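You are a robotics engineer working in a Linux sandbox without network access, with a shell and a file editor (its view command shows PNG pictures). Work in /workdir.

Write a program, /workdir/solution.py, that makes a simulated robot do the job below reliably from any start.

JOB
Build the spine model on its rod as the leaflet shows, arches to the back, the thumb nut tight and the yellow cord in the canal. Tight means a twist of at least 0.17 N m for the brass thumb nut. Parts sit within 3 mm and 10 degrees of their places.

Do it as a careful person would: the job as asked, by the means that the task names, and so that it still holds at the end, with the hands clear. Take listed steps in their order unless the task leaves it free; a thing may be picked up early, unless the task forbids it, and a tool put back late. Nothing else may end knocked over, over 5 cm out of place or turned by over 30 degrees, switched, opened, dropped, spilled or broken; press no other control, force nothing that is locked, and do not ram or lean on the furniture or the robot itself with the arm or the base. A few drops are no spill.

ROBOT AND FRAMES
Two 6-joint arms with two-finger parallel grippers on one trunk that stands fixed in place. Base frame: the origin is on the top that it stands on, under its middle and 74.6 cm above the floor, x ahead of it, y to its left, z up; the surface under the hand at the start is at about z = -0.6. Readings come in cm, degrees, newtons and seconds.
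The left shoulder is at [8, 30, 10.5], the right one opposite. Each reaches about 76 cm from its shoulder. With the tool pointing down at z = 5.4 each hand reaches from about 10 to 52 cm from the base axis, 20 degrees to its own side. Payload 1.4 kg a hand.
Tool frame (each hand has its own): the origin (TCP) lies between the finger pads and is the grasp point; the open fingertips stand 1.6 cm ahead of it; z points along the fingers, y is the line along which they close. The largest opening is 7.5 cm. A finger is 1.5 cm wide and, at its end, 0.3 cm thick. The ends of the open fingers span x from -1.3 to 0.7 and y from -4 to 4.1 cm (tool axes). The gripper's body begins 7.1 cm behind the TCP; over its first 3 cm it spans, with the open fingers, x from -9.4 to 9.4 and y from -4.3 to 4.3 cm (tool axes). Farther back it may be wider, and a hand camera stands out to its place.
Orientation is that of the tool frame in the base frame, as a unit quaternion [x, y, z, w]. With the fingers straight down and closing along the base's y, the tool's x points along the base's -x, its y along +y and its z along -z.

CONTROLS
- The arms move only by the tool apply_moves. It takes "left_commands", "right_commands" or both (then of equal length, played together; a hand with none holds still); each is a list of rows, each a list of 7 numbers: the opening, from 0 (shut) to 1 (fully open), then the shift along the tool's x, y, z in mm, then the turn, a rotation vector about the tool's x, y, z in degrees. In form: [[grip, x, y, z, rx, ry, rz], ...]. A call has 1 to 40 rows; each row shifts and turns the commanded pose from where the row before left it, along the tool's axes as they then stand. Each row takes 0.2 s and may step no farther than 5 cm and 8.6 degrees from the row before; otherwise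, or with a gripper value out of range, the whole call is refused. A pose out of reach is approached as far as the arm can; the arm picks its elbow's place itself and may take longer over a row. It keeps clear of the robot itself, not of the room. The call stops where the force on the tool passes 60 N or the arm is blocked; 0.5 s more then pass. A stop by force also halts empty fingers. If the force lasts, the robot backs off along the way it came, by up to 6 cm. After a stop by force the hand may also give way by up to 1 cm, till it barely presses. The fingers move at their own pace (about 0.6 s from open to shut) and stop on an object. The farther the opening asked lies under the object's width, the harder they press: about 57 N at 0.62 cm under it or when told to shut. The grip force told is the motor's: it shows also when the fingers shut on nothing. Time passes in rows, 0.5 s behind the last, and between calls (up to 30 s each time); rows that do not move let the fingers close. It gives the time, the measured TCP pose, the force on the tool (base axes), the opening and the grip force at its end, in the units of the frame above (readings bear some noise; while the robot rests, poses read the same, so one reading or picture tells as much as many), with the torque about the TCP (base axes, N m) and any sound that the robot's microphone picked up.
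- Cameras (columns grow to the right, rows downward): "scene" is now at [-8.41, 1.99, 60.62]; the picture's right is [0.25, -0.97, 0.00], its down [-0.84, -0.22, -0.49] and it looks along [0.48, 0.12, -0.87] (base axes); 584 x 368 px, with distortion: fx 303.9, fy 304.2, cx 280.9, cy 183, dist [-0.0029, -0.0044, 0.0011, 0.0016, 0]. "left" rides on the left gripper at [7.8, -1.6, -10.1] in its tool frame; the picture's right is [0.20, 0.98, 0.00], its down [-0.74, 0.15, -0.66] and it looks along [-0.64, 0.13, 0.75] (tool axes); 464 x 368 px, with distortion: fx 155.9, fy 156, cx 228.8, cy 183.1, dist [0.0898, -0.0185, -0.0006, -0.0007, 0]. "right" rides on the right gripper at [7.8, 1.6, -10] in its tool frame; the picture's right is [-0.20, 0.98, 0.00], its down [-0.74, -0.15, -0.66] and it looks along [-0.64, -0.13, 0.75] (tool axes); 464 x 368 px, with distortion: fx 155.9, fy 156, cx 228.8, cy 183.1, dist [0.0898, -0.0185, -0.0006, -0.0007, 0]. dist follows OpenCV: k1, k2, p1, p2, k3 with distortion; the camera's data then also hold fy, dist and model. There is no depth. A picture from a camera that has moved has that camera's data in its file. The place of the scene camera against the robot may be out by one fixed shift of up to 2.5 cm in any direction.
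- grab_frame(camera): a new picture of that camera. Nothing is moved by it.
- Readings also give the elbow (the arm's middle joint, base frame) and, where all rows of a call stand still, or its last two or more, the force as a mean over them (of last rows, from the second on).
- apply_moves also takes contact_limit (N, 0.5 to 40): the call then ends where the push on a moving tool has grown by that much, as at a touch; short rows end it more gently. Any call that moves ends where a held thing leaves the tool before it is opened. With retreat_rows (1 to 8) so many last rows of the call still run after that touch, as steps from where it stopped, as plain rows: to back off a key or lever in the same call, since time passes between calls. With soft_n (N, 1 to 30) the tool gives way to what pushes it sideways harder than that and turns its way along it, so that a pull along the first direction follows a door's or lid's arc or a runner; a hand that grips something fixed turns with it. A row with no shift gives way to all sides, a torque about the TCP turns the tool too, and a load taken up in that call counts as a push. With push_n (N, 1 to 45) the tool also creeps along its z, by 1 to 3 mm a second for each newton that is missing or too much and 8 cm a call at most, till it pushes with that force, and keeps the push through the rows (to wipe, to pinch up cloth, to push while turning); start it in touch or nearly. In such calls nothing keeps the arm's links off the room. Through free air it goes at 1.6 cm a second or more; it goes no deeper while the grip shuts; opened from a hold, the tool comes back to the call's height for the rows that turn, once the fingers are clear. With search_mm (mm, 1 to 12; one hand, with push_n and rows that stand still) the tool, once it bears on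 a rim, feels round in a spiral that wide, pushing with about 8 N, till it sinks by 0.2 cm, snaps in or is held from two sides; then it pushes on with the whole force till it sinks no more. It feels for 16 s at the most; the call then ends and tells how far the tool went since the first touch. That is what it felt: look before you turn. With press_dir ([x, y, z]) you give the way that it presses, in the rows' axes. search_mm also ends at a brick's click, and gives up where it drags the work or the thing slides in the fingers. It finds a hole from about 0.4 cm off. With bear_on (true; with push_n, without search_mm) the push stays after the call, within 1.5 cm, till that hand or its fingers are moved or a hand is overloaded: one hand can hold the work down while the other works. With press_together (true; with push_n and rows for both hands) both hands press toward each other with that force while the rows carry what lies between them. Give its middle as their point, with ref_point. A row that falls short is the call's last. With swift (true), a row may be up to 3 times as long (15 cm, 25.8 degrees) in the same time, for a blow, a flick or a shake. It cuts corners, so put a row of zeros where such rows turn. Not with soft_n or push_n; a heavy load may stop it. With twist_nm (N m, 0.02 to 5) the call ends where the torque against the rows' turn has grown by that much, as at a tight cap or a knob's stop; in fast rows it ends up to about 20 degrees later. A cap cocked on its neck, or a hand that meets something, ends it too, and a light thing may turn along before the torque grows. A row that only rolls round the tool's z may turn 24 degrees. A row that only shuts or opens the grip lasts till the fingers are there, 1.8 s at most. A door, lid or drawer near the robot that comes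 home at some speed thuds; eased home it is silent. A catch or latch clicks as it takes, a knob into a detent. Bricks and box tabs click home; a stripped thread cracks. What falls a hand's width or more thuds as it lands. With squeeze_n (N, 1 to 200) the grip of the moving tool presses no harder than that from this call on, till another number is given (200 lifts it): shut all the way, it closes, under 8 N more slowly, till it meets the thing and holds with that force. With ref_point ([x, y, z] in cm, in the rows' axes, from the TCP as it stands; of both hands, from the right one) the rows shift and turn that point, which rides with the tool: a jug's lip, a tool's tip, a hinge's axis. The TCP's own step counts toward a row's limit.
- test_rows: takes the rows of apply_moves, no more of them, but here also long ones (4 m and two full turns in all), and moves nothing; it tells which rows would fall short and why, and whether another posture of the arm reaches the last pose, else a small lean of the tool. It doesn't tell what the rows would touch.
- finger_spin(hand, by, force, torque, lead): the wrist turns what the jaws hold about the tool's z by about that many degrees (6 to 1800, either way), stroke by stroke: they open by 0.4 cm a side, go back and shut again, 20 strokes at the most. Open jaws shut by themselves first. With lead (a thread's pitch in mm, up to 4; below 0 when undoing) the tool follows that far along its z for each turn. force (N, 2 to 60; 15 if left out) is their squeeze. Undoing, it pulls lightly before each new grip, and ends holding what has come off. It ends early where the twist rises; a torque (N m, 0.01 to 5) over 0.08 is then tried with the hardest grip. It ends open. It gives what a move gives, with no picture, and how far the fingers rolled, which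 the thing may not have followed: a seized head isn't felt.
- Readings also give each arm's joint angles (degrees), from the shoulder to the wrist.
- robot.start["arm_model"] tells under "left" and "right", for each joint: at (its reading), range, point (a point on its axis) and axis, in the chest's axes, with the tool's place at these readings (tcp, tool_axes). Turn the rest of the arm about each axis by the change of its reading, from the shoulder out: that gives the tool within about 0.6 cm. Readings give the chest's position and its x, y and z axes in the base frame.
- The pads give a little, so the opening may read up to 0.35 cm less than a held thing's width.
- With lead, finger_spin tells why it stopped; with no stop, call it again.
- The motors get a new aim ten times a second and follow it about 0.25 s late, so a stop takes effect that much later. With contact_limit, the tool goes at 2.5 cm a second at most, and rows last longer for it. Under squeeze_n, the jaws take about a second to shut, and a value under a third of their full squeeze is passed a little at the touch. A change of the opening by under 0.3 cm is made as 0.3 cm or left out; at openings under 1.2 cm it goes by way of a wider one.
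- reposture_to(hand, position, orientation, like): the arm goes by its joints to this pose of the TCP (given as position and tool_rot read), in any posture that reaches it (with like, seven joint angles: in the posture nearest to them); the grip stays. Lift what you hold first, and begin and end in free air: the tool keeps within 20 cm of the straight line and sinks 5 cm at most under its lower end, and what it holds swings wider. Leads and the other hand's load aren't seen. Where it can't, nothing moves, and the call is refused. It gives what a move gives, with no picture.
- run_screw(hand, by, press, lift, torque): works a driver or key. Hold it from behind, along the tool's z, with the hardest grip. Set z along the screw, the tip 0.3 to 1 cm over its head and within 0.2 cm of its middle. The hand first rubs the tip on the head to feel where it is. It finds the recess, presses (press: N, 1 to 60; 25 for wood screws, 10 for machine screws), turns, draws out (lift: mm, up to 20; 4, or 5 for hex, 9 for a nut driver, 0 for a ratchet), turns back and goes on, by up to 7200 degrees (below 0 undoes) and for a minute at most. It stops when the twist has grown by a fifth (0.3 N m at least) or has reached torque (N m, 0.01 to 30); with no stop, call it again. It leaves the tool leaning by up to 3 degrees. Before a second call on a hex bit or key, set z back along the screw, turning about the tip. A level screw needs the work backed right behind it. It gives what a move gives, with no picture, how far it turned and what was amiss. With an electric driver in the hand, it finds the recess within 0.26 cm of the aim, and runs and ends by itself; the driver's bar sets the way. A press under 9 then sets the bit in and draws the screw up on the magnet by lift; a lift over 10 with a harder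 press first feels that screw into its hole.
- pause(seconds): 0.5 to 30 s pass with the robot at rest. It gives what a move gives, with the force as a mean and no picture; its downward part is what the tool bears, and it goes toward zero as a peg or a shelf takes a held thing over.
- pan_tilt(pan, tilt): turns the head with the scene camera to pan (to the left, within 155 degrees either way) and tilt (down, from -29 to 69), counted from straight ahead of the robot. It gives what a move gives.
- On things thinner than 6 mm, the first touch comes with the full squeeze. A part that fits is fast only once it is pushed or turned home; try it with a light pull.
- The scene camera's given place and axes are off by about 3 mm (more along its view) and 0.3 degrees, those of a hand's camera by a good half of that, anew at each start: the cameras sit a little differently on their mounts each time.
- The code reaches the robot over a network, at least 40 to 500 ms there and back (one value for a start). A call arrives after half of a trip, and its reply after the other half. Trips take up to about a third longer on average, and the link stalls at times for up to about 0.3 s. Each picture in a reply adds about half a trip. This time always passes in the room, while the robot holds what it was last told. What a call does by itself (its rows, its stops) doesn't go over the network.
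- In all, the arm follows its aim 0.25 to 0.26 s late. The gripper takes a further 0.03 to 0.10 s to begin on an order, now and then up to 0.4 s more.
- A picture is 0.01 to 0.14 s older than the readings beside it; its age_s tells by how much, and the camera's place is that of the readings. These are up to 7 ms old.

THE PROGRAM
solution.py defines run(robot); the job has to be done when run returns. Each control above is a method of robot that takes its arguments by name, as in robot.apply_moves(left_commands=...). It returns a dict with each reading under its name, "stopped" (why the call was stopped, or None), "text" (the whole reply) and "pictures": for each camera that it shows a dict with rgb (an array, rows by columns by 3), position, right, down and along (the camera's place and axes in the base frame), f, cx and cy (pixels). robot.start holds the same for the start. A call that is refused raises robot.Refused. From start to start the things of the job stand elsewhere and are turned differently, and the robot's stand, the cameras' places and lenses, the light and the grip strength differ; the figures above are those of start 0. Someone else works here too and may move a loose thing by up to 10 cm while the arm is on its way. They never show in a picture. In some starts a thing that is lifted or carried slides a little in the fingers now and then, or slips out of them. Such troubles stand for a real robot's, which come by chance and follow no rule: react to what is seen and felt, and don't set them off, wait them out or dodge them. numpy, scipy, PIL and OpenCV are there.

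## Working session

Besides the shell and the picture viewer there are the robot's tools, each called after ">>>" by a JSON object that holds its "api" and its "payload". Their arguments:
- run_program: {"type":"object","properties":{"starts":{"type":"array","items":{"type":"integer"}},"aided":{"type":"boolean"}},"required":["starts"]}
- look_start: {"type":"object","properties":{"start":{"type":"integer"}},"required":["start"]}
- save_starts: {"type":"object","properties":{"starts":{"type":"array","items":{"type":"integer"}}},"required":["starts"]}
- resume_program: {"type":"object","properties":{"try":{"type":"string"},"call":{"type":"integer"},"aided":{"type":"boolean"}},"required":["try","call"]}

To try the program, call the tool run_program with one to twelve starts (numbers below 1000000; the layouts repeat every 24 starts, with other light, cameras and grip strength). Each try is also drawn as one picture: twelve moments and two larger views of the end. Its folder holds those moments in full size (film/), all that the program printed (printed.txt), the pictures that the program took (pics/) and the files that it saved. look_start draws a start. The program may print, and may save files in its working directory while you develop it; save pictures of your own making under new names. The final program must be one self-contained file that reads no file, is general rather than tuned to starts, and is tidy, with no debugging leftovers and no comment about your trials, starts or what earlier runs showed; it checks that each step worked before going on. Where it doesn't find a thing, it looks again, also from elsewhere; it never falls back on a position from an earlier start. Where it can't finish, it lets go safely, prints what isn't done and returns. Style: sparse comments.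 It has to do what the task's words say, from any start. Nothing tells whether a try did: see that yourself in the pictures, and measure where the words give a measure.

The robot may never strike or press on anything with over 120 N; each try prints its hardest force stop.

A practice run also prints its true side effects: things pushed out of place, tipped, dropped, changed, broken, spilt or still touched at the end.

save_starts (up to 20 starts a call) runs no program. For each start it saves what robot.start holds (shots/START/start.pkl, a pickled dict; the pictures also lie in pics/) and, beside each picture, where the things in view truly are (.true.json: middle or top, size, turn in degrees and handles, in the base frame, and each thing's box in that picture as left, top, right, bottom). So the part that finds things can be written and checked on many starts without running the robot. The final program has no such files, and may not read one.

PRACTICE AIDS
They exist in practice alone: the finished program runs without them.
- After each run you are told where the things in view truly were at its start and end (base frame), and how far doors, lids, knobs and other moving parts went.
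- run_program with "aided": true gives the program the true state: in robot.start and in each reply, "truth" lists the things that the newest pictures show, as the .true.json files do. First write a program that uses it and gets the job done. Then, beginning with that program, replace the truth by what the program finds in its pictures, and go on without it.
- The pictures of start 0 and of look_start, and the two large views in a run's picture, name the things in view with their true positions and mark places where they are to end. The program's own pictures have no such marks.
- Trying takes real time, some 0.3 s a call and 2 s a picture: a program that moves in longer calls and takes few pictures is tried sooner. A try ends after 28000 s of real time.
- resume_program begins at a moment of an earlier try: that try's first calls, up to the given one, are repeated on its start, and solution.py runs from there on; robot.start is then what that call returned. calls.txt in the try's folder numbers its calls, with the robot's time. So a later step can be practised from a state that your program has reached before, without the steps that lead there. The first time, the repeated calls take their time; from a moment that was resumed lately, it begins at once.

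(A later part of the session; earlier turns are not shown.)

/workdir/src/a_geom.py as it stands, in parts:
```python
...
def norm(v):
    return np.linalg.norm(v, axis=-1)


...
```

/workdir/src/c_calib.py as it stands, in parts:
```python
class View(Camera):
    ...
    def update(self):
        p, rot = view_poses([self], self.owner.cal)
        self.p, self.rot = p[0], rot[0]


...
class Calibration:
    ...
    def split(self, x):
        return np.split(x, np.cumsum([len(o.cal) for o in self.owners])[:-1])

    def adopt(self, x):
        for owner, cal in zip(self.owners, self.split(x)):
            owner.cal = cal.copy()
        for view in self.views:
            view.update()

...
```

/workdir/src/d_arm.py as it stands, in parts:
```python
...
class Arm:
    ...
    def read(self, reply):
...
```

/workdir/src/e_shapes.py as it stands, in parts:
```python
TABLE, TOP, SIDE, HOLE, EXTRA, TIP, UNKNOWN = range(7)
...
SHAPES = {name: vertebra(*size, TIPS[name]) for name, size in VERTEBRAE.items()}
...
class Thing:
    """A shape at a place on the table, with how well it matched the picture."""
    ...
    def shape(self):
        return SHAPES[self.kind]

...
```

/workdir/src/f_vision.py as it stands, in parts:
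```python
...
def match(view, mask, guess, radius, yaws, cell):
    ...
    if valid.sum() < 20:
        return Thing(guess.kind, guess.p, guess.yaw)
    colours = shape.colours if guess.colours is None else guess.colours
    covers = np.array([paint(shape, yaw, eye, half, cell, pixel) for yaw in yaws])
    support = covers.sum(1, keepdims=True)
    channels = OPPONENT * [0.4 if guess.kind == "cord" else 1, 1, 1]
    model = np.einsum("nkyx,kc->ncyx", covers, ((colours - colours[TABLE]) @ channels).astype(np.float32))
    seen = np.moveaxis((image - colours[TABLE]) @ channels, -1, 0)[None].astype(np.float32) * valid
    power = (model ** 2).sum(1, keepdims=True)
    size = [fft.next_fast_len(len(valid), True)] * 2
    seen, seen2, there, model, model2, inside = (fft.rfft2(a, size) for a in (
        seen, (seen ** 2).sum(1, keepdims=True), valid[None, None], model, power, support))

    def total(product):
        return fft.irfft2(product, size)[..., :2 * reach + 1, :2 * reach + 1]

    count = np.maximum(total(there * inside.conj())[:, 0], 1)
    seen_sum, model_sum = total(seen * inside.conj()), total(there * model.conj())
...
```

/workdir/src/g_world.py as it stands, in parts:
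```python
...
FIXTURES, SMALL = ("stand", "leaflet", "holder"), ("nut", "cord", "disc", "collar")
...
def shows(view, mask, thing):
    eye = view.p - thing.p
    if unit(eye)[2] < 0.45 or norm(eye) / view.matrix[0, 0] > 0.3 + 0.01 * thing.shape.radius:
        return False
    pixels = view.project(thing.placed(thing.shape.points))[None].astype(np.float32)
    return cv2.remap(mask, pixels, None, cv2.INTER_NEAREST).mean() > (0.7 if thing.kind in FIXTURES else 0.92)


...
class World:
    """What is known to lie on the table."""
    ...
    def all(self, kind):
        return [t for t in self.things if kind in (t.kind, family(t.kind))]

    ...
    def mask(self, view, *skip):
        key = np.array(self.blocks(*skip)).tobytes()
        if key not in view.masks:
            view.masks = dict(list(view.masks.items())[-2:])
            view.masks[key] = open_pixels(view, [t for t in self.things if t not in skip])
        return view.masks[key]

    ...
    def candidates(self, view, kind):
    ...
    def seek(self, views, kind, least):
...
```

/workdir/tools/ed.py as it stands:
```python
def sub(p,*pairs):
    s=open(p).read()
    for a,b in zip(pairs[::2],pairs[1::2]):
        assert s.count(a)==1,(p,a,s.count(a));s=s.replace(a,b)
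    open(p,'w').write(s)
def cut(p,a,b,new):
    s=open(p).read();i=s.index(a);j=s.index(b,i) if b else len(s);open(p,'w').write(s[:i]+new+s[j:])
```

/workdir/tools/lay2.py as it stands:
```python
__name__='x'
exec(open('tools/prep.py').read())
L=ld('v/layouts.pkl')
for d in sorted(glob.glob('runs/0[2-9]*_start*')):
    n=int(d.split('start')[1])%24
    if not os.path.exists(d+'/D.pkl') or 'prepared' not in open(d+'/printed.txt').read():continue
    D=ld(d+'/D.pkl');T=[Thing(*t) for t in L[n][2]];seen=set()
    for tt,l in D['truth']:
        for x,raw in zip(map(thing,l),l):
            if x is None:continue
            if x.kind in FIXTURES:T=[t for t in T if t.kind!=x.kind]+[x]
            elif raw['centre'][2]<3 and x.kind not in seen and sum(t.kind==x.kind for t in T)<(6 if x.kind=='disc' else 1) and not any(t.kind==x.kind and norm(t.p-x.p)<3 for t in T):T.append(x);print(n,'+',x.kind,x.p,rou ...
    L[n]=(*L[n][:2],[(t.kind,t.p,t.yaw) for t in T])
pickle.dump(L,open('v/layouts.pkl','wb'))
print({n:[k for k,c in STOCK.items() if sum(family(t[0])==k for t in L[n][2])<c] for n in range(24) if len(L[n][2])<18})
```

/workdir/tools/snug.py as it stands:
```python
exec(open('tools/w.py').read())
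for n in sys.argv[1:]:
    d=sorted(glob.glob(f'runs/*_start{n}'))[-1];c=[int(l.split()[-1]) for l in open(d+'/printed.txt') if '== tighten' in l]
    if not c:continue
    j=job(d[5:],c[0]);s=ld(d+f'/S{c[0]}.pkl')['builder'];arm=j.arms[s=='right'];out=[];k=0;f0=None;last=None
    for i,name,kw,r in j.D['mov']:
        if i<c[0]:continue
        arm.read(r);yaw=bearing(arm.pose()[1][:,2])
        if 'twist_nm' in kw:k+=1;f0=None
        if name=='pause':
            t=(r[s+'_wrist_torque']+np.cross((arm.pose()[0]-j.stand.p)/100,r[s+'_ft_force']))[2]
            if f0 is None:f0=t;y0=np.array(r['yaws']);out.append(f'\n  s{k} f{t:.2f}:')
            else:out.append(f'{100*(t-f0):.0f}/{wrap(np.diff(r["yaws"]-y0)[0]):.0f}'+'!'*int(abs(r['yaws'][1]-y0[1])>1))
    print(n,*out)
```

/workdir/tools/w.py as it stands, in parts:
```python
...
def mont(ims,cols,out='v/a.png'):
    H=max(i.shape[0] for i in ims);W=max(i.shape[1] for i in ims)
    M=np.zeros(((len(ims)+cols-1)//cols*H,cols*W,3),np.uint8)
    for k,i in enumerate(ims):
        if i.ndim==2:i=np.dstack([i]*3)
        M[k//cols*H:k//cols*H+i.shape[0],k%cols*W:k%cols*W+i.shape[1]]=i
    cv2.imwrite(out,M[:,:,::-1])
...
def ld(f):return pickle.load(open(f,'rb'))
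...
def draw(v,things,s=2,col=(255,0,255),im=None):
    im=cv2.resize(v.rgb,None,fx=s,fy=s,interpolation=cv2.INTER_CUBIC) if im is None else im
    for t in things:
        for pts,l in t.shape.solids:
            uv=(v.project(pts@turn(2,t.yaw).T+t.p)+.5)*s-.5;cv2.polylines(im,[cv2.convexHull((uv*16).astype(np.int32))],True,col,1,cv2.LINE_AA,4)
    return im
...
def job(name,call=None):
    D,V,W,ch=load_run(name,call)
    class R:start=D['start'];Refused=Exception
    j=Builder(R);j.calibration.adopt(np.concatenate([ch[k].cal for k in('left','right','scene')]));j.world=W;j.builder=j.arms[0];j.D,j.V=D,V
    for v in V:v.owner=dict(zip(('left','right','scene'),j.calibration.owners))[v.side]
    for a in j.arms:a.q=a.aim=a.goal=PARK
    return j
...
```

>>> {"api": "run_program", "payload": {"starts": [138,127,105,108,109,110], "aided": true}}

```text
start 138: the program ran to its end; ended at 1501 s after 857 calls; force stops 0; side effects: none; picture: runs/040_start138/film.png
truly, at the start (base frame, cm): spinal disc middle [29.4, -59.7, 0.3], turned 86.0 degrees; red tipped vertebra middle [39.1, 12.8, 1.1], turned -107.0 degrees; spinal disc middle [28.6, -38.2, 0.3], turned -70.0 degrees; orange tipped vertebra middle [20.1, -16.0, 1.1], turned 171.0 degrees; spinal disc middle [48.4, -31.1, 0.3], turned 46.0 degrees; yellow tipped vertebra middle [23.1, 29.9, 1.1], turned 73.0 degrees; spinal disc middle [34.1, 0.4, 0.3], turned -95.0 degrees; green tipped vertebra middle [43.3, -3.7, 1.1], turned -20.0 degrees; spinal disc middle [19.7, -67.1, 0.3], turned -25.0 degrees; blue tipped vertebra middle [34.7, 31.0, 1.1], turned -1.0 degrees; spinal disc middle [48.9, -39.5, 0.3], turned -98.0 degrees; purple tipped vertebra middle [17.2, 11.8, 1.0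], turned -161.0 degrees; spinal cord model middle [19.9, -66.1, 1.1], turned -95.0 degrees; brass thumb nut middle [21.4, -52.6, 0.6], turned -88.0 degrees; spine stand middle [36.4, -18.7, 13.5], turned -94.0 degrees; cord holder middle [42.1, -58.2, 3.8], turned -94.0 degrees
truly, at the end (base frame, cm): spinal disc middle [35.2, -18.6, 18.9], turned 86.0 degrees; red tipped vertebra middle [37.9, -18.9, 7.5], turned -96.0 degrees; spinal disc middle [35.2, -18.6, 15.7], turned -94.0 degrees; orange tipped vertebra middle [37.9, -18.8, 10.8], turned -96.0 degrees; spinal disc middle [35.2, -18.7, 5.8], turned 86.0 degrees; yellow tipped vertebra middle [37.9, -18.9, 14.1], turned -96.0 degrees; spinal disc middle [35.2, -18.6, 12.4], turned -94.0 degrees; green tipped vertebra middle [37.9, -18.9, 17.3], turned -96.0 degrees; spinal disc middle [35.1, -18.6, 22.0], turned 85.0 degrees; blue tipped vertebra middle [37.9, -18.8, 20.5], turned -94.0 degrees; spinal disc middle [35.2, -18.6, 9.1], turned -95.0 degrees; purple tipped vertebra middle [38.0, -18.8, 23.5], turned -94.0 degrees; black collar middle [35.1, -18.6, 25.0], turned 148.0 degrees; spinal cord model middle [38.1, -18.8, 21.8], turned 76.0 degrees; brass thumb nut middle [35.2, -18.6, 26.2], turned -175.0 degrees

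start 127: the program ran to its end; ended at 1263 s after 743 calls; force stops 0; side effects: none; picture: runs/040_start127/film.png
truly, at the start (base frame, cm): spinal disc middle [34.3, -65.4, -0.5], turned 158.0 degrees; red tipped vertebra middle [37.9, 10.4, 0.4], turned -162.0 degrees; spinal disc middle [24.6, -65.9, -0.5], turned 98.0 degrees; orange tipped vertebra middle [20.5, -15.9, 0.4], turned 145.0 degrees; spinal disc middle [30.8, -35.3, -0.5], turned -142.0 degrees; yellow tipped vertebra middle [14.2, 16.3, 0.4], turned -93.0 degrees; spinal disc middle [42.1, -57.9, -0.5], turned 150.0 degrees; green tipped vertebra middle [38.9, -3.6, 0.3], turned 91.0 degrees; spinal disc middle [60.9, -30.2, -0.5], turned 7.0 degrees; blue tipped vertebra middle [25.7, 26.2, 0.3], turned -4.0 degrees; purple tipped vertebra middle [28.4, 5.8, 0.2], turned -175.0 degrees; spinal cord model middle [41.2, -35.7, -0.1], turned 75.0 degrees; brass thumb nut middle [58.9, -23.9, -0.2], turned 75.0 degrees; spine stand middle [38.6, -18.5, 12.8], turned -84.0 degrees; cord holder middle [51.1, -56.4, 3.0], turned -84.0 degrees; leaflet middle [60.6, 3.6, 12.4], turned -78.0 degrees
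truly, at the end (base frame, cm): spinal disc middle [37.4, -18.6, 18.1], turned -86.0 degrees; red tipped vertebra middle [40.1, -18.3, 6.8], turned -84.0 degrees; spinal disc middle [37.4, -18.6, 21.2], turned 94.0 degrees; orange tipped vertebra middle [40.1, -18.4, 10.0], turned -85.0 degrees; spinal disc middle [37.5, -18.6, 8.4], turned -84.0 degrees; yellow tipped vertebra middle [40.1, -18.4, 13.3], turned -85.0 degrees; spinal disc middle [37.4, -18.6, 14.9], turned -84.0 degrees; green tipped vertebra middle [40.2, -18.4, 16.5], turned -85.0 degrees; spinal disc middle [37.5, -18.6, 5.1], turned -84.0 degrees; blue tipped vertebra middle [40.2, -18.4, 19.7], turned -85.0 degrees; spinal disc middle [37.4, -18.6, 11.7], turned -84.0 degrees; purple tipped vertebra middle [40.2, -18.2, 22.7], turned -84.0 degrees; black collar middle [37.4, -18.6, 24.3], turned -65.0 degrees; spinal cord model middle [40.2, -18.6, 21.0], turned 106.0 degrees; brass thumb nut middle [37.4, -18.6, 25.4], turned -152.0 degrees

start 105: the program ran to its end; ended at 2022 s after 732 calls; force stops 0; side effects: none; picture: runs/040_start105/film.png
truly, at the start (base frame, cm): spinal disc middle [16.4, 3.7, -0.5], turned 99.0 degrees; red tipped vertebra middle [39.9, 31.4, 0.4], turned 15.0 degrees; spinal disc middle [45.0, -17.9, -0.5], turned -59.0 degrees; orange tipped vertebra middle [22.7, 35.3, 0.4], turned 99.0 degrees; spinal disc middle [16.2, -15.4, -0.5], turned -91.0 degrees; yellow tipped vertebra middle [31.1, 55.7, 0.3], turned 48.0 degrees; spinal disc middle [41.8, -7.6, -0.5], turned 101.0 degrees; green tipped vertebra middle [49.0, 0.5, 0.3], turned 165.0 degrees; spinal disc middle [25.4, -1.4, -0.5], turned -161.0 degrees; blue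 tipped vertebra middle [45.2, 46.0, 0.3], turned -27.0 degrees; spinal disc middle [34.4, -3.3, -0.5], turned 2.0 degrees; purple tipped vertebra middle [20.3, 17.0, 0.2], turned -146.0 degrees; black collar middle [18.1, -3.9, -0.5], turned -132.0 degrees; spinal cord model middle [38.3, -29.1, -0.1], turned 174.0 degrees; brass thumb nut middle [28.8, -10.1, -0.2], turned -81.0 degrees; cord holder middle [43.8, -30.9, 3.0], turned -85.0 degrees
truly, at the end (base frame, cm): spinal disc middle [16.4, 3.7, -0.5], turned 99.0 degrees; red tipped vertebra middle [38.1, 9.8, 6.8], turned -103.0 degrees; spinal disc middle [45.0, -17.9, -0.5], turned -59.0 degrees; orange tipped vertebra middle [38.2, 9.8, 10.0], turned -102.0 degrees; spinal disc middle [35.5, 10.4, 5.1], turned -102.0 degrees; yellow tipped vertebra middle [38.2, 9.8, 13.3], turned -104.0 degrees; spinal disc middle [41.8, -7.6, -0.5], turned 101.0 degrees; green tipped vertebra middle [31.8, -23.1, 0.3], turned -150.0 degrees; spinal disc middle [35.5, 10.4, 8.4], turned -103.0 degrees; blue tipped vertebra middle [45.2, 46.0, 0.3], turned -27.0 degrees; spinal disc middle [35.5, 10.4, 11.7], turned -104.0 degrees; purple tipped vertebra middle [20.3, 17.0, 0.2], turned -146.0 degrees; black collar middle [18.1, -3.9, -0.5], turned -132.0 degrees; spinal cord model middle [45.6, -41.8, -0.1], turned 91.0 degrees; brass thumb nut middle [55.3, 14.7, -0.2], turned -61.0 degrees

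start 108: the program ran to its end; ended at 1207 s after 689 calls; force stops 0; side effects: none; picture: runs/040_start108/film.png
truly, at the start (base frame, cm): spinal disc middle [53.6, -14.8, -0.2], turned 21.0 degrees; red tipped vertebra middle [38.5, 54.0, 0.6], turned -44.0 degrees; spinal disc middle [18.6, -16.3, -0.2], turned 16.0 degrees; orange tipped vertebra middle [7.8, 48.2, 0.6], turned 91.0 degrees; spinal disc middle [20.0, -27.7, -0.2], turned -13.0 degrees; yellow tipped vertebra middle [14.6, 68.3, 0.6], turned 76.0 degrees; spinal disc middle [12.3, 19.8, -0.2], turned -154.0 degrees; green tipped vertebra middle [33.8, 41.4, 0.6], turned -89.0 degrees; spinal disc middle [18.9, 30.1, -0.2], turned -138.0 degrees; blue tipped vertebra middle [39.6, 67.4, 0.6], turned -9.0 degrees; spinal disc middle [22.4, 14.8, -0.2], turned 81.0 degrees; purple tipped vertebra middle [21.8, 39.4, 0.5], turned 78.0 degrees; black collar middle [12.3, -6.9, -0.2], turned 166.0 degrees; spinal cord model middle [50.7, 15.0, 0.2], turned 98.0 degrees; brass thumb nut middle [47.9, 10.0, 0.1], turned 52.0 degrees; spine stand middle [33.9, 21.6, 13.0], turned -86.0 degrees
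truly, at the end (base frame, cm): spinal disc middle [32.7, 21.6, 15.2], turned 95.0 degrees; red tipped vertebra middle [35.4, 21.7, 7.0], turned -87.0 degrees; spinal disc middle [32.6, 21.5, 18.4], turned 95.0 degrees; orange tipped vertebra middle [35.4, 21.8, 10.3], turned -86.0 degrees; spinal disc middle [32.7, 21.5, 21.5], turned 98.0 degrees; yellow tipped vertebra middle [35.4, 21.8, 13.6], turned -85.0 degrees; spinal disc middle [32.6, 21.5, 12.0], turned -85.0 degrees; green tipped vertebra middle [35.4, 21.8, 16.8], turned -86.0 degrees; spinal disc middle [32.7, 21.6, 8.7], turned 94.0 degrees; blue tipped vertebra middle [35.5, 21.8, 20.0], turned -85.0 degrees; spinal disc middle [32.7, 21.5, 5.4], turned 94.0 degrees; purple tipped vertebra middle [35.5, 21.9, 23.1], turned -84.0 degrees; black collar middle [32.6, 21.6, 24.6], turned -88.0 degrees; spinal cord model middle [35.5, 21.5, 21.4], turned 99.0 degrees; brass thumb nut middle [32.7, 21.5, 25.7], turned 31.0 degrees

start 109: the program ran to its end; ended at 1524 s after 725 calls; force stops 0; side effects: none; picture: runs/040_start109/film.png
truly, at the start (base frame, cm): spinal disc middle [25.8, -2.1, 0.3], turned 131.0 degrees; red tipped vertebra middle [47.2, 45.0, 1.2], turned 90.0 degrees; spinal disc middle [41.8, -16.3, 0.3], turned 19.0 degrees; orange tipped vertebra middle [20.0, 35.3, 1.2], turned 130.0 degrees; spinal disc middle [47.0, -29.2, 0.3], turned 101.0 degrees; yellow tipped vertebra middle [23.8, 55.1, 1.2], turned -57.0 degrees; spinal disc middle [58.4, 2.9, 0.3], turned -6.0 degrees; green tipped vertebra middle [42.7, 34.4, 1.1], turned 90.0 degrees; spinal disc middle [40.0, -1.9, 0.3], turned 144.0 degrees; blue tipped vertebra middle [41.0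, 63.8, 1.1], turned -134.0 degrees; spinal disc middle [27.0, -27.5, 0.3], turned 139.0 degrees; purple tipped vertebra middle [17.7, 17.8, 1.0], turned 69.0 degrees; black collar middle [14.2, -19.5, 0.4], turned 127.0 degrees; spinal cord model middle [16.1, -11.8, 0.7], turned 44.0 degrees; brass thumb nut middle [20.8, 9.3, 0.6], turned -85.0 degrees; cord holder middle [37.7, -24.8, 3.8], turned -99.0 degrees
truly, at the end (base frame, cm): spinal disc middle [34.2, 15.2, 12.5], turned -98.0 degrees; red tipped vertebra middle [36.9, 14.7, 7.6], turned -99.0 degrees; spinal disc middle [34.2, 15.2, 15.7], turned 81.0 degrees; orange tipped vertebra middle [36.9, 14.8, 10.9], turned -98.0 degrees; spinal disc middle [34.2, 15.2, 18.9], turned -98.0 degrees; yellow tipped vertebra middle [36.9, 14.8, 14.1], turned -100.0 degrees; spinal disc middle [34.2, 15.2, 9.2], turned 82.0 degrees; green tipped vertebra middle [36.9, 14.7, 17.4], turned -99.0 degrees; blue tipped vertebra middle [36.9, 14.8, 20.5], turned -99.0 degrees; spinal disc middle [34.2, 15.2, 22.1], turned -98.0 degrees; purple tipped vertebra middle [37.0, 14.8, 23.6], turned -99.0 degrees; black collar middle [34.2, 15.2, 25.1], turned -149.0 degrees; spinal cord model middle [36.8, 15.1, 21.9], turned 92.0 degrees; brass thumb nut middle [34.2, 15.2, 26.3], turned -31.0 degrees

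start 110: the program ran to its end; ended at 1167 s after 703 calls; force stops 0; side effects: none; picture: runs/040_start110/film.png
truly, at the start (base frame, cm): spinal disc middle [46.5, -34.0, -0.3], turned 146.0 degrees; red tipped vertebra middle [14.6, -7.9, 0.6], turned 120.0 degrees; spinal disc middle [57.9, -26.3, -0.3], turned -103.0 degrees; orange tipped vertebra middle [21.1, -24.2, 0.6], turned -48.0 degrees; spinal disc middle [30.7, -40.5, -0.3], turned 131.0 degrees; yellow tipped vertebra middle [17.4, 20.8, 0.5], turned 17.0 degrees; spinal disc middle [53.1, -14.8, -0.3], turned -154.0 degrees; green tipped vertebra middle [43.7, 1.6, 0.5], turned -48.0 degrees; spinal disc middle [38.7, -34.9, -0.3], turned -105.0 degrees; blue tipped vertebra middle [34.4, 25.9, 0.5], turned -141.0 degrees; spinal disc middle [29.7, -56.9, -0.3], turned -6.0 degrees; purple tipped vertebra middle [30.3, 13.6, 0.4], turned -69.0 degrees; black collar middle [52.9, -30.1, -0.3], turned -11.0 degrees; spinal cord model middle [39.7, -49.1, 0.1], turned -152.0 degrees; brass thumb nut middle [70.4, -50.6, 0.0], turned 95.0 degrees; spine stand middle [38.5, -17.7, 12.9], turned -83.0 degrees
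truly, at the end (base frame, cm): spinal disc middle [37.2, -17.9, 11.9], turned 98.0 degrees; red tipped vertebra middle [39.8, -17.6, 7.0], turned -82.0 degrees; spinal disc middle [37.2, -18.0, 8.6], turned -82.0 degrees; orange tipped vertebra middle [39.9, -17.5, 10.2], turned -81.0 degrees; spinal disc middle [37.2, -17.9, 18.3], turned 98.0 degrees; yellow tipped vertebra middle [39.9, -17.5, 13.5], turned -82.0 degrees; green tipped vertebra middle [39.9, -17.5, 16.7], turned -82.0 degrees; spinal disc middle [37.2, -18.0, 15.1], turned -82.0 degrees; blue tipped vertebra middle [40.0, -17.5, 19.9], turned -81.0 degrees; spinal disc middle [37.1, -17.9, 21.5], turned 98.0 degrees; purple tipped vertebra middle [40.0, -17.5, 23.0], turned -82.0 degrees; black collar middle [37.1, -17.9, 24.5], turned -14.0 degrees; spinal cord model middle [39.9, -17.8, 21.3], turned 103.0 degrees; brass thumb nut middle [37.2, -17.9, 25.6], turned 117.0 degrees
```

```bash
cd /workdir; python3 tools/sum.py 138 127 105 108 109 110 | grep -v '^ *$' | sed -E 's/\|[a-z]{3} (put )*p1 //g' | cut -c1-500; python3 tools/snug.py 138 127 108 109 110
```

```text
138 |dis EXPL['cord','disc','collar']@113 LOOK41@299 put 
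   Trouble: the fingers missed the disc
   |dis TRACKdis0.49 LOOK48@349 p1 |red put p3 |ora put 
   547 !! 241 stopped in row 4 (right hand): the held thing left the tool; the commanded pose is now the measured one ['stopped in row 4 (right hand): th
   Trouble: the right arm stopped: stopped in row 4 (right hand): the held thing left the tool; the commanded pose is now the measure
   |ora EXPL['vertebra']@550 put p1 |dis LOOK105@892 p2 |col LOOK117@995 put p1 |tig snug0.18 snug0.24 snug0.38 |lay p3 gauge2.92 cord(0.15,0.01,-0.05)3 
   The model is built.
   end@1501
127 |col 
   Trouble: the fingers missed the collar
   |nut LOOK96@827 p1 |tig snug0.15 snug0.14 snug0.42 |lay p2 gauge2.43 cord(0.01,-0.40,-0.05)6 
   The model is built.
   end@1263
105 |dis EXPL['vertebra','disc']@95 put LOOK38@356 p3 |red put p2 |dis put put LOOK54@560 put put p3 |dis put put put LOOK76@832 put put p1 |yel put p2 |dis 
   Trouble: no way to take the disc
   |dis EXPL['vertebra','disc']@1015 LOOK111@1252 EXPL['disc']@1252 
   Trouble: no way to take the disc
   |dis EXPL['disc']@1401 
   Trouble: no way to take the disc
   |dis EXPL['disc']@1562 
   Trouble: no way to take the disc
   |dis EXPL['disc']@1721 
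   Trouble: no way to take the disc
   |dis EXPL['disc']@1865 
   Trouble: no way to take the disc
   Not done: mounting the disc, mounting the green, mounting the disc, mounting the blue, mounting the disc, mounting the purple, mou
   end@2022
108 |dis EXPL['vertebra']@112 p1 |dis put LOOK49@399 put p1 |tig snug0.58 |lay put p4 gauge2.21 cord(0.01,-0.40,-0.05)6 
   The model is built.
   end@1207
109 |red put 
   297 !! 111 stopped in row 4 (left hand): the held thing left the tool; the commanded pose is now the measured one ['stopped in row 4 (left hand): the 
   Trouble: the left arm stopped: stopped in row 4 (left hand): the held thing left the tool; the commanded pose is now the measured 
   |red EXPL['vertebra']@301 p1 |nut p2 |tig snug0.31 snug0.39 |lay put p2 gauge2.42 cord(-0.19,0.27,-0.05)3 
   The model is built.
   end@1524
110 |col p2 |tig snug0.3 snug0.41 |lay put p2 gauge2.36 cord(-0.09,-0.28,-0.05)4 
   The model is built.
   end@1167
138 
  s21 f0.02: -8/0 8/1 13/5 15/7 13/11 9/13 12/16 7/19 13/22 9/25 14/28 13/31 3/34 15/36 15/39 12/42 18/45 15/48 
  s22 f0.08: 2/0 18/2 13/5 9/8 10/11 10/14 15/16 12/19 11/22 19/25 18/27 22/30 20/34 19/36 19/39 24/42 17/45 20/48 
  s23 f0.07: -10/0 15/1 27/4 30/7 15/10 20/13 22/16 23/18 24/21 31/24 27/27 28/30 29/33 16/36 26/38 38/41
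127 
  s22 f0.04: -7/0 7/2 8/5 14/8 6/11 5/14 5/17 12/19 7/23 6/26 11/29 9/32 10/34 10/37 15/40 12/43 7/47 11/49 
  s23 f0.08: -6/0 9/2 6/5 11/8 9/11 8/14 8/17 7/20 8/23 5/25 12/29 9/32 10/35 14/37 11/40 9/42 10/45 10/48 
  s24 f0.07: -8/0 17/1 42/4
108 
  s24 f0.06: 3/1 14/4 12/7 11/10 11/13 14/16 23/19 19/22 23/25 20/28 29/30 29/33 24/36 24/39 31/40 28/42 33/44 58/45
109 
  s21 f0.03: -10/0 -4/0 -1/0 9/1 16/3 11/6 17/9 17/12 16/15 18/18 25/20 20/23 22/26 24/29 26/32 28/34 30/37 31/40 
  s22 f0.04: -12/0 8/0 27/0 39/2
110 
  s21 f0.09: -2/0 8/2 13/6 14/9 9/11 16/14 14/18 18/21 20/24 16/27 21/29 25/32 27/35 29/38 29/41 29/43 30/43 27/44 
  s22 f0.04: 6/0 28/0 33/1 29/1 29/1 26/2 17/2 12/2 8/2 3/2 1/2 -2/2 11/2 30/2 41/6
```

```bash
cd /workdir && cat x5.py; for d in runs/02[89]_* runs/03[0-5]_*; do echo $d; grep -vE '^ *$|hover|look|pick|put|probe' $d/printed.txt | tail -n 7 | cut -c1-170; done | tail -n 60
```

```text
def tell(j):
    j.builder.view();T={t['name']:t for t in TRUTH[-1][1]};c,n=T.get('spinal cord model'),T.get('brass thumb nut')
    if c and n:
        say('   true',(np.array(c['centre'])-n['centre'])@turn(2,7)+26.35*UP,c['tilt'],c['yaw'],j.held and (j.builder.carried(j.held.offset+j.held.axes@(1.2*UP+2.45*turn(1,9)[:,0]))-j.stand.p)@turn(2,7))
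def go(j):
    c=j.world.all('cord')[0];c.p=vec(27.41,-31.45,0);c.yaw=180;j.builder.middle[1]=-.055;j.stand.p=vec(38.4,-7.03,0);j.stand.yaw=7.6
    j.check_stand=j.find_rod=lambda:0
    hook(Handler,'pick',lambda s,*a:tell(s));hook(Arm,'hover',lambda s,*a:tell(j));hook(Builder,'sinks',lambda s,*a:tell(j))
    j.lay_cord();tell(j)
29 -7 6 11 0.83
33 -7 7 9 0.76
35 -15 7 8 0.66
37 end 8.13
runs/029_start49
1442   sinks False [ 2.66 -0.   27.2 ] [ 2.85 -0.04 27.23]
1442    true [ 2.31 -0.08 24.65] 1 71.0 [ 2.9   0.01 24.78]
1444 gauge 2.89
1446    true [ 2.62 -0.02 23.55] 1 72.0 [ 3.21  0.06 23.63]
1450 final ('purple ti', [40.8, -6.4, 22.7], -83.0, 0) ('spinal co', [40.7, -6.7, 21.0], 70.0, 5) ('brass thu', [38.0, -6.8, 25.4], 155.0, 0)
1450    true [ 2.69 -0.23 21.95] 5 70.0 None
1450 end 1.63
runs/030_start49
1438   sinks True [ 3.05 -0.   27.2 ] [ 3.1  -0.09 26.3 ]
1439 gauge 3.05
1441    true [ 2.75 -0.15 23.55] 1 71.0 [17.9, 27.2]
1443    true [ 2.84 -0.26 21.95] 6 71.0 [16.3, 25.8]
1445 final ('purple ti', [40.8, -6.4, 22.7], -83.0, 0) ('spinal co', [40.8, -6.7, 21.0], 71.0, 6) ('brass thu', [38.0, -6.8, 25.4], 155.0, 0)
1445    true [ 2.84 -0.26 21.95] 6 71.0 [16.3, 25.8]
1445 end 0.54
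runs/031_start49
1445 final ('purple ti', [40.8, -6.4, 22.7], -83.0, 0) ('spinal co', [40.8, -6.6, 21.1], 70.0, 4) ('brass thu', [38.0, -6.8, 25.4], 155.0, 0)
1449 80 5 36
1455 70 40 36
1465 -80 5 36
1472 -60 40 36
1472    true [ 2.85 -0.16 22.05] 4 70.0 [16.4, 25.7]
1472 end 2.13
runs/032_start49
1437   sinks True [ 3.05 -0.   27.2 ] [ 3.04 -0.01 26.41]
1438 gauge 2.99
1447    true [ 2.84 -0.26 23.65] 0 70.0 [18.1, 27.3]
1449    true [ 2.74 -0.25 21.95] 5 71.0 [16.3, 25.8]
1451 final ('purple ti', [40.8, -6.4, 22.7], -83.0, 0) ('spinal co', [40.7, -6.7, 21.0], 71.0, 5) ('brass thu', [38.0, -6.8, 25.4], 155.0, 0)
1463    true [ 2.74 -0.25 21.95] 5 71.0 [16.3, 25.8]
1463 end 0.5
runs/033_start49
1443   sinks False [ 2.65  0.   27.2 ] [ 2.85  0.16 27.21]
1445 gauge 2.87
1448    true [ 2.65 -0.14 23.65] 1 71.0 [18.1, 27.3]
1450    true [ 2.84 -0.26 21.95] 6 68.0 [16.3, 25.8]
1452 final ('purple ti', [40.8, -6.4, 22.7], -83.0, 0) ('spinal co', [40.8, -6.7, 21.0], 68.0, 6) ('brass thu', [38.0, -6.8, 25.4], 155.0, 0)
1464    true [ 2.84 -0.26 21.95] 6 68.0 [16.3, 25.8]
1464 end 0.51
runs/034_start49
1437   sinks True [ 3.05 -0.   27.2 ] [ 3.04 -0.01 26.41]
1438 gauge 2.99
1445    true [ 2.68  0.06 23.45] 1 70.0 [17.9, 27.1]
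1447    true [ 2.74 -0.25 21.95] 5 70.0 [16.3, 25.8]
1449 final ('purple ti', [40.8, -6.4, 22.7], -83.0, 0) ('spinal co', [40.7, -6.7, 21.0], 70.0, 5) ('brass thu', [38.0, -6.8, 25.4], 155.0, 0)
1461    true [ 2.74 -0.25 21.95] 5 70.0 [16.3, 25.8]
1461 end 0.53
runs/035_start49
1446   sinks True [ 2.59 -0.   27.2 ] [ 2.38 -0.01 26.05]
1447 gauge 2.42
1456    true [ 2.61  0.27 23.55] 6 73.0 [17.9, 27.3]
1458    true [ 2.7   0.26 22.05] 3 71.0 [16.4, 25.7]
1460 final ('purple ti', [40.8, -6.4, 22.7], -83.0, 0) ('spinal co', [40.6, -6.2, 21.1], 71.0, 3) ('brass thu', [38.0, -6.8, 25.4], 155.0, 0)
1472    true [ 2.7   0.26 22.05] 3 71.0 [16.4, 25.7]
1472 end 0.54
```

```bash
cd /workdir && ls runs/040_start108/film | tail -5; python3 -c "
import cv2;im=cv2.imread('runs/040_start108/film.png');print(im.shape);h=im.shape[0];cv2.imwrite('v/a.png',im[int(h*.58):])"; grep -E "prepared|explored|cal |survey|rod " runs/040_start105/printed.txt | head -6 | cut -c1-380;  grep -E " look " runs/040_start105/printed.txt | head -5 | cut -c1-150
```

```text
07_731s.png
08_831s.png
09_975s.png
10_1119s.png
11_1207s.png
(1000, 1280, 3)
18 survey sta(37,11)0.83 lea(15,7)0.95 hol(47,-31)0.66 ora(27,37)0.80 yel(34,56)0.75 blu(46,45)0.69 gre(52,4)0.67 cor(41,-27)0.76 dis(47,-18)0.84 dis(44,-7)0.80 missing ['vertebra', 'nut', 'disc', 'collar']
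95 cal 0.1 379 26 0.15 -0.08
95 cal 0.1 379 25 0.15 -0.08
95 rod [35.63 10.42  0.  ] [-0.01 -0.04  0.  ]
95 prepared left [35.63 10.42  0.  ] -11.95 sta(36,10)0.82 lea(15,7)0.95 hol(44,-31)0.79 ora(25,36)0.80 yel(33,54)0.75 blu(44,44)0.76 gre(50,3)0.78 dis(45,-18)0.81 dis(42,-8)0.83 red(41,29)0.84 nut(29,-10)0.81 cor(39,-27)0.77 dis(35,-3)0.84 dis(16,-15)0.78 dis(26,-2)0.78 col(74,54)0.64 missing ['vertebra', 'disc']
288 explored sta(36,10)0.82 lea(15,7)0.95 hol(44,-31)0.79 ora(25,36)0.80 yel(33,54)0.75 blu(44,44)0.76 gre(50,3)0.78 dis(45,-18)0.81 dis(42,-8)0.83 red(41,29)0.84 nut(29,-10)0.81 cor(39,-27)0.77 dis(35,-3)0.84 dis(16,-15)0.78 dis(26,-2)0.78 col(74,54)0.64 missing ['vertebra', 'disc']
323  look 36 disc True [ 16.28 -15.87] [-0.2  -0.88] -1.48 0.88 (array([ 16.2, -15.4,  -0.5]), -91.0, 0)
356  look 38 disc False [54.71 14.37] [-0.74  0.22] 291.71 0.88 (array([54.7, 14.4, -0.5]), -160.0, 0)
359  look 40 disc True [54.73 14.36] [ 0.02 -0.01] 292.01 0.88 (array([54.7, 14.4, -0.5]), -160.0, 0)
418  look 44 red True [40.62 29.  ] [-0.02 -0.2 ] 105.03 0.84 (array([39.9, 31.4,  0.4]), 15.0, 0)
441  look 46 red True [41.44 31.46] [-0.   -0.17] -0.29 0.84 (array([43.9, 31.3,  0.4]), -91.0, 0)
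```

View /workdir/v/a.png

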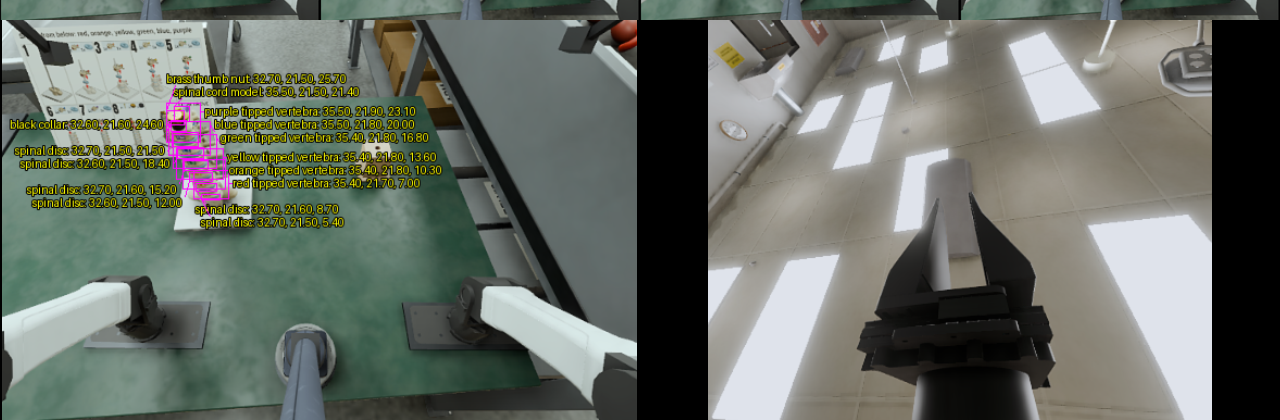

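```bash
cd /workdir && cat > /tmp/e.py <<'E'
exec(open('tools/w.py').read())
j=job('040_start105');W=j.world;l=W.all('leaflet')[0];print(vars(l))
mont([draw(v,[l],1) for v in j.V[:3]],3)
W.things=W.all('stand')
for v in j.V[:3]:print([(t.p[:2].round(),round(t.yaw),round(t.score,2),t.colours.round().tolist(),shows(v,W.mask(v),t)) for t in W.candidates(v,'leaflet')])
E
python3 /tmp/e.py | sed 's/np.float64//g;s/array//g'
```

```text
{'kind': 'leaflet', 'p': ([15.4 ,  6.73,  0.  ]), 'yaw': (-39.3770426183939), 'score': (0.9505215883255005), 'colours': ([[ 96.39, 116.71, 112.86],
       [169.08, 186.94, 189.29]])}
[(([63., 16.]), -14, (0.62), [[123.0, 138.0, 133.0], [189.0, 190.0, 192.0]], np.True_), (([67., 29.]), -14, (0.75), [[117.0, 135.0, 132.0], [196.0, 195.0, 198.0]], np.True_)]
[(([16.,  7.]), -37, (0.61), [[111.0, 128.0, 127.0], [167.0, 185.0, 187.0]], np.False_)]
[(([67., 30.]), -13, (0.66), [[119.0, 136.0, 133.0], [196.0, 195.0, 199.0]], np.True_), (([67., 30.]), -13, (0.73), [[118.0, 135.0, 132.0], [195.0, 194.0, 198.0]], np.True_), (([ 7., 24.]), -13, (0.55), [[86.0, 86.0, 86.0], [125.0, 146.0, 144.0]], np.False_)]
```

View /workdir/v/a.png

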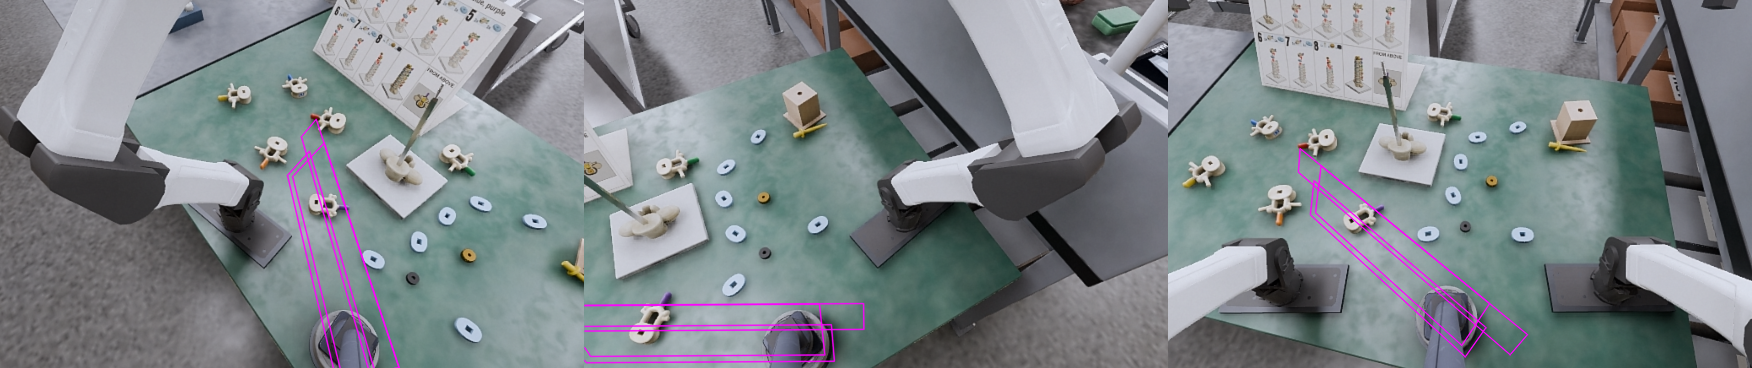

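```bash
cd /workdir && cat > /tmp/e.py <<'E'
exec(open('tools/w.py').read())
j=job('040_start105');C=j.calibration;C.adopt(C.mean);V=j.V[:3];[v.update() for v in V]
W=World(V[2]);W.seek(V,'stand',.6);m0=match
def match(*a):
    r=m0(*a)
    if r.p[0]<25:print(r.p,round(r.yaw),round(r.score,2),r.colours.round().tolist(),a[-1])
    return r
for v in V:print([(t.p[:2].round(),round(t.score,2)) for t in W.candidates(v,'leaflet')])
E
python3 /tmp/e.py | sed 's/np.float64//g;s/array//g'
```

```text
[11.66 27.97  0.  ] -14 0.41 [[104.0, 122.0, 120.0], [165.0, 187.0, 186.0]] 1.0646048814466333
[ 9.1  25.85  0.  ] -13 0.39 [[86.0, 91.0, 89.0], [138.0, 164.0, 161.0]] 1.0646048814466333
[ 9.53 26.26  0.  ] -17 0.39 [[91.0, 99.0, 98.0], [129.0, 152.0, 149.0]] 0.5323024407233167
[ 8.23 24.49  0.  ] -15 0.38 [[85.0, 89.0, 88.0], [111.0, 133.0, 129.0]] 0.35486829381554447
[(([65., 17.]), (0.63)), (([69., 32.]), (0.76))]
[14.79  6.77  0.  ] -38 1.59 [[68.0, 93.0, 85.0], [251.0, 276.0, 280.0]] 1.0646048814466333
[15.6   6.74  0.  ] -38 0.48 [[88.0, 107.0, 103.0], [239.0, 261.0, 265.0]] 1.0646048814466333
[15.7   6.86  0.  ] -39 0.33 [[109.0, 128.0, 125.0], [178.0, 197.0, 199.0]] 0.5323024407233167
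[15.4   6.73  0.  ] -39 0.31 [[96.0, 117.0, 113.0], [169.0, 187.0, 189.0]] 0.35486829381554447
[  7.61 -25.     0.  ] 17 0.4 [[67.0, 93.0, 86.0], [110.0, 143.0, 135.0]] 1.0646048814466333
[  7.61 -25.     0.  ] 17 0.38 [[67.0, 93.0, 86.0], [110.0, 143.0, 135.0]] 1.0646048814466333
[  8.26 -26.28   0.  ] 14 0.31 [[70.0, 97.0, 90.0], [97.0, 128.0, 120.0]] 0.5323024407233167
[  8.4  -26.35   0.  ] 12 0.28 [[71.0, 98.0, 90.0], [92.0, 122.0, 114.0]] 0.35486829381554447
[(([43., 15.]), (0.53)), (([15.,  7.]), (0.95))]
[ 8.09 24.91  0.  ] -14 0.5 [[87.0, 89.0, 88.0], [153.0, 180.0, 177.0]] 1.0646048814466333
[ 8.08 24.92  0.  ] -14 0.49 [[87.0, 89.0, 88.0], [153.0, 180.0, 177.0]] 1.0646048814466333
[ 7.57 23.4   0.  ] -12 0.53 [[88.0, 89.0, 89.0], [127.0, 151.0, 148.0]] 0.5323024407233167
[ 7.24 23.55  0.  ] -13 0.56 [[88.0, 88.0, 88.0], [122.0, 144.0, 141.0]] 0.35486829381554447
[(([69., 32.]), (0.64)), (([70., 36.]), (0.74)), (([ 7., 24.]), (0.53))]
```

```bash
cd /workdir && cat > tools/fix.py <<'E'
exec(open('tools/w.py').read())
from multiprocessing import Pool
cv2.setNumThreads(1);L=ld('v/layouts.pkl')
def go(d):
    j=job(d[5:]);C=j.calibration;C.adopt(C.mean);V=j.V[:3];[v.update() for v in V];n=int(d.split('start')[1])
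    W=World(V[2]);out=[]
    for k in FIXTURES:
        T=[Thing(*t) for t in L[n%24][2] if t[0]==k] or j.world.all(k);F=[t for v in V for t in W.candidates(v,k)]
        W.seek(V,k,.62);e=[(t.p-T[0].p) for t in W.all(k)]
        if k=='stand':e0=e[0]
        out.append('%.2f/%.2f %.1f'%(max([t.score for t in F if norm(t.p-T[0].p)<7]+[0]),max([t.score for t in F if norm(t.p-T[0].p)>=7]+[0]),norm(e[0]-e0) if e else -1))
    return f'{n}: '+'  '.join(out)
R=Pool(2).map(go,[d for d in sorted(glob.glob('runs/0[2-9]*')) if os.path.exists(d+'/D.pkl') and 'prepared' in open(d+'/printed.txt').read()],1)
for i in range(0,len(R),2):print(*R[i:i+2],sep=' | ')
E
python3 - <<'E'
exec(open('tools/ed.py').read())
sub('src/f_vision.py','power = (model ** 2).sum(1, keepdims=True)\n','power = (model ** 2).sum(1, keepdims=True) / np.maximum(support, 1e-3)\n')
E
export OMP_NUM_THREADS=1 OPENBLAS_NUM_THREADS=1; python3 tools/lay2.py; python3 tools/fix.py
```

```text
{}
27: 0.89/0.57 0.0  0.76/0.63 1.4  0.80/0.58 0.6 | 35: 0.91/0.61 0.0  0.88/0.62 1.0  0.74/0.57 0.7
49: 0.90/0.65 0.0  0.89/0.66 0.8  0.72/0.49 0.3 | 55: 0.82/0.64 0.0  0.79/0.68 1.3  0.71/0.00 1.4
52: 0.82/0.53 0.0  0.65/0.67 2.4  0.78/0.47 1.5 | 53: 0.84/0.55 0.0  0.63/0.56 3.3  0.79/0.55 0.9
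54: 0.88/0.56 0.0  0.81/0.63 2.3  0.83/0.56 0.5 | 58: 0.88/0.60 0.0  0.75/0.55 1.7  0.82/0.55 1.0
64: 0.87/0.55 0.0  0.70/0.64 1.3  0.80/0.58 0.3 | 66: 0.84/0.64 0.0  0.85/0.72 1.4  0.70/0.48 1.6
68: 0.84/0.64 0.0  0.83/0.66 0.8  0.69/0.00 1.5 | 70: 0.86/0.52 0.0  0.67/0.57 1.4  0.82/0.47 0.8
76: 0.85/0.50 0.0  0.67/0.66 1.3  0.80/0.00 1.0 | 82: 0.86/0.62 0.0  0.71/0.73 2.2  0.80/0.50 1.0
103: 0.87/0.65 0.0  0.80/0.70 1.0  0.74/0.00 0.9 | 104: 0.90/0.57 0.0  0.76/0.00 1.3  0.84/0.54 0.5
112: 0.84/0.53 0.0  0.70/0.65 3.2  0.79/0.57 0.7 | 114: 0.84/0.63 0.0  0.83/0.68 1.5  0.71/0.46 1.7
96: 0.85/0.52 0.0  0.74/0.48 1.6  0.79/0.52 0.4 | 98: 0.89/0.61 0.0  0.87/0.61 0.9  0.75/0.48 0.6
105: 0.83/0.50 0.0  0.70/0.58 2.6  0.66/0.00 1.6 | 108: 0.87/0.55 0.0  0.70/0.62 1.9  0.78/0.55 0.9
109: 0.87/0.59 0.0  0.00/0.74 6.0  0.81/0.58 1.4 | 110: 0.85/0.64 0.0  0.83/0.66 1.1  0.71/0.52 1.9
127: 0.86/0.64 0.0  0.80/0.66 1.2  0.72/0.00 1.5 | 138: 0.83/0.64 0.0  0.88/0.69 1.6  0.70/0.00 2.0
```

```bash
cd /workdir && export OMP_NUM_THREADS=1 OPENBLAS_NUM_THREADS=1; cat > /tmp/e.py <<'E'
exec(open('tools/w.py').read())
from multiprocessing import Pool
cv2.setNumThreads(1);L=ld('v/layouts.pkl')
def board(half, low, high):return np.array([(0.573 * z - 9.7, y, z) for z in (low, high) for y in (-half, half)])
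S=SHAPES['leaflet']
var=[S.solids,[(board(21,0,8),TOP),(board(26,7,12),UNKNOWN)],[(board(21,0,6),TOP),(board(26,4.5,12),UNKNOWN)],[(board(21,0,6),TOP),(board(19.5,1.5,12),UNKNOWN),(board(26,4.5,12),UNKNOWN)]]
def go(d):
    j=job(d[5:]);V=j.V[:3];n=int(d.split('start')[1]);W=j.world;out=[]
    T=[x for _,l in j.D['truth'] for x in map(thing,l) if x and x.kind=='leaflet'][:1] or W.all('leaflet');W.things=W.all('stand')
    for s in var:
        S.solids=s;F=[t for v in V for t in W.candidates(v,'leaflet')]
        out+=[max([t.score for t in F if norm(t.p-T[0].p)<3]+[0]),max([t.score for t in F if norm(t.p-T[0].p)>=3]+[.45])]
    return [n]+out
R=np.array(Pool(2).map(go,[d for d in sorted(glob.glob('runs/0[2-9]*')) if os.path.exists(d+'/D.pkl') and 'prepared' in open(d+'/printed.txt').read()],1))
for k in range(len(var)):
    t,f=R[:,1+2*k],R[:,2+2*k];print(k,np.percentile(t,(0,10,50)),np.percentile(t-f,(0,10,25,50)),R[t-f<.02,0])
E
python3 /tmp/e.py
```

```text
0 [0.   0.69 0.81] [-0.66  0.08  0.12  0.17] [112.]
1 [0.   0.61 0.75] [-0.72 -0.09 -0.01  0.12] [ 27.  52.  64.  76. 112. 105. 108. 109.]
2 [0.   0.71 0.83] [-0.79 -0.02  0.04  0.15] [ 52.  53.  64.  76. 112. 109.]
3 [0.   0.74 0.85] [-0.74 -0.01  0.12  0.17] [ 64. 112. 105. 109.]
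```

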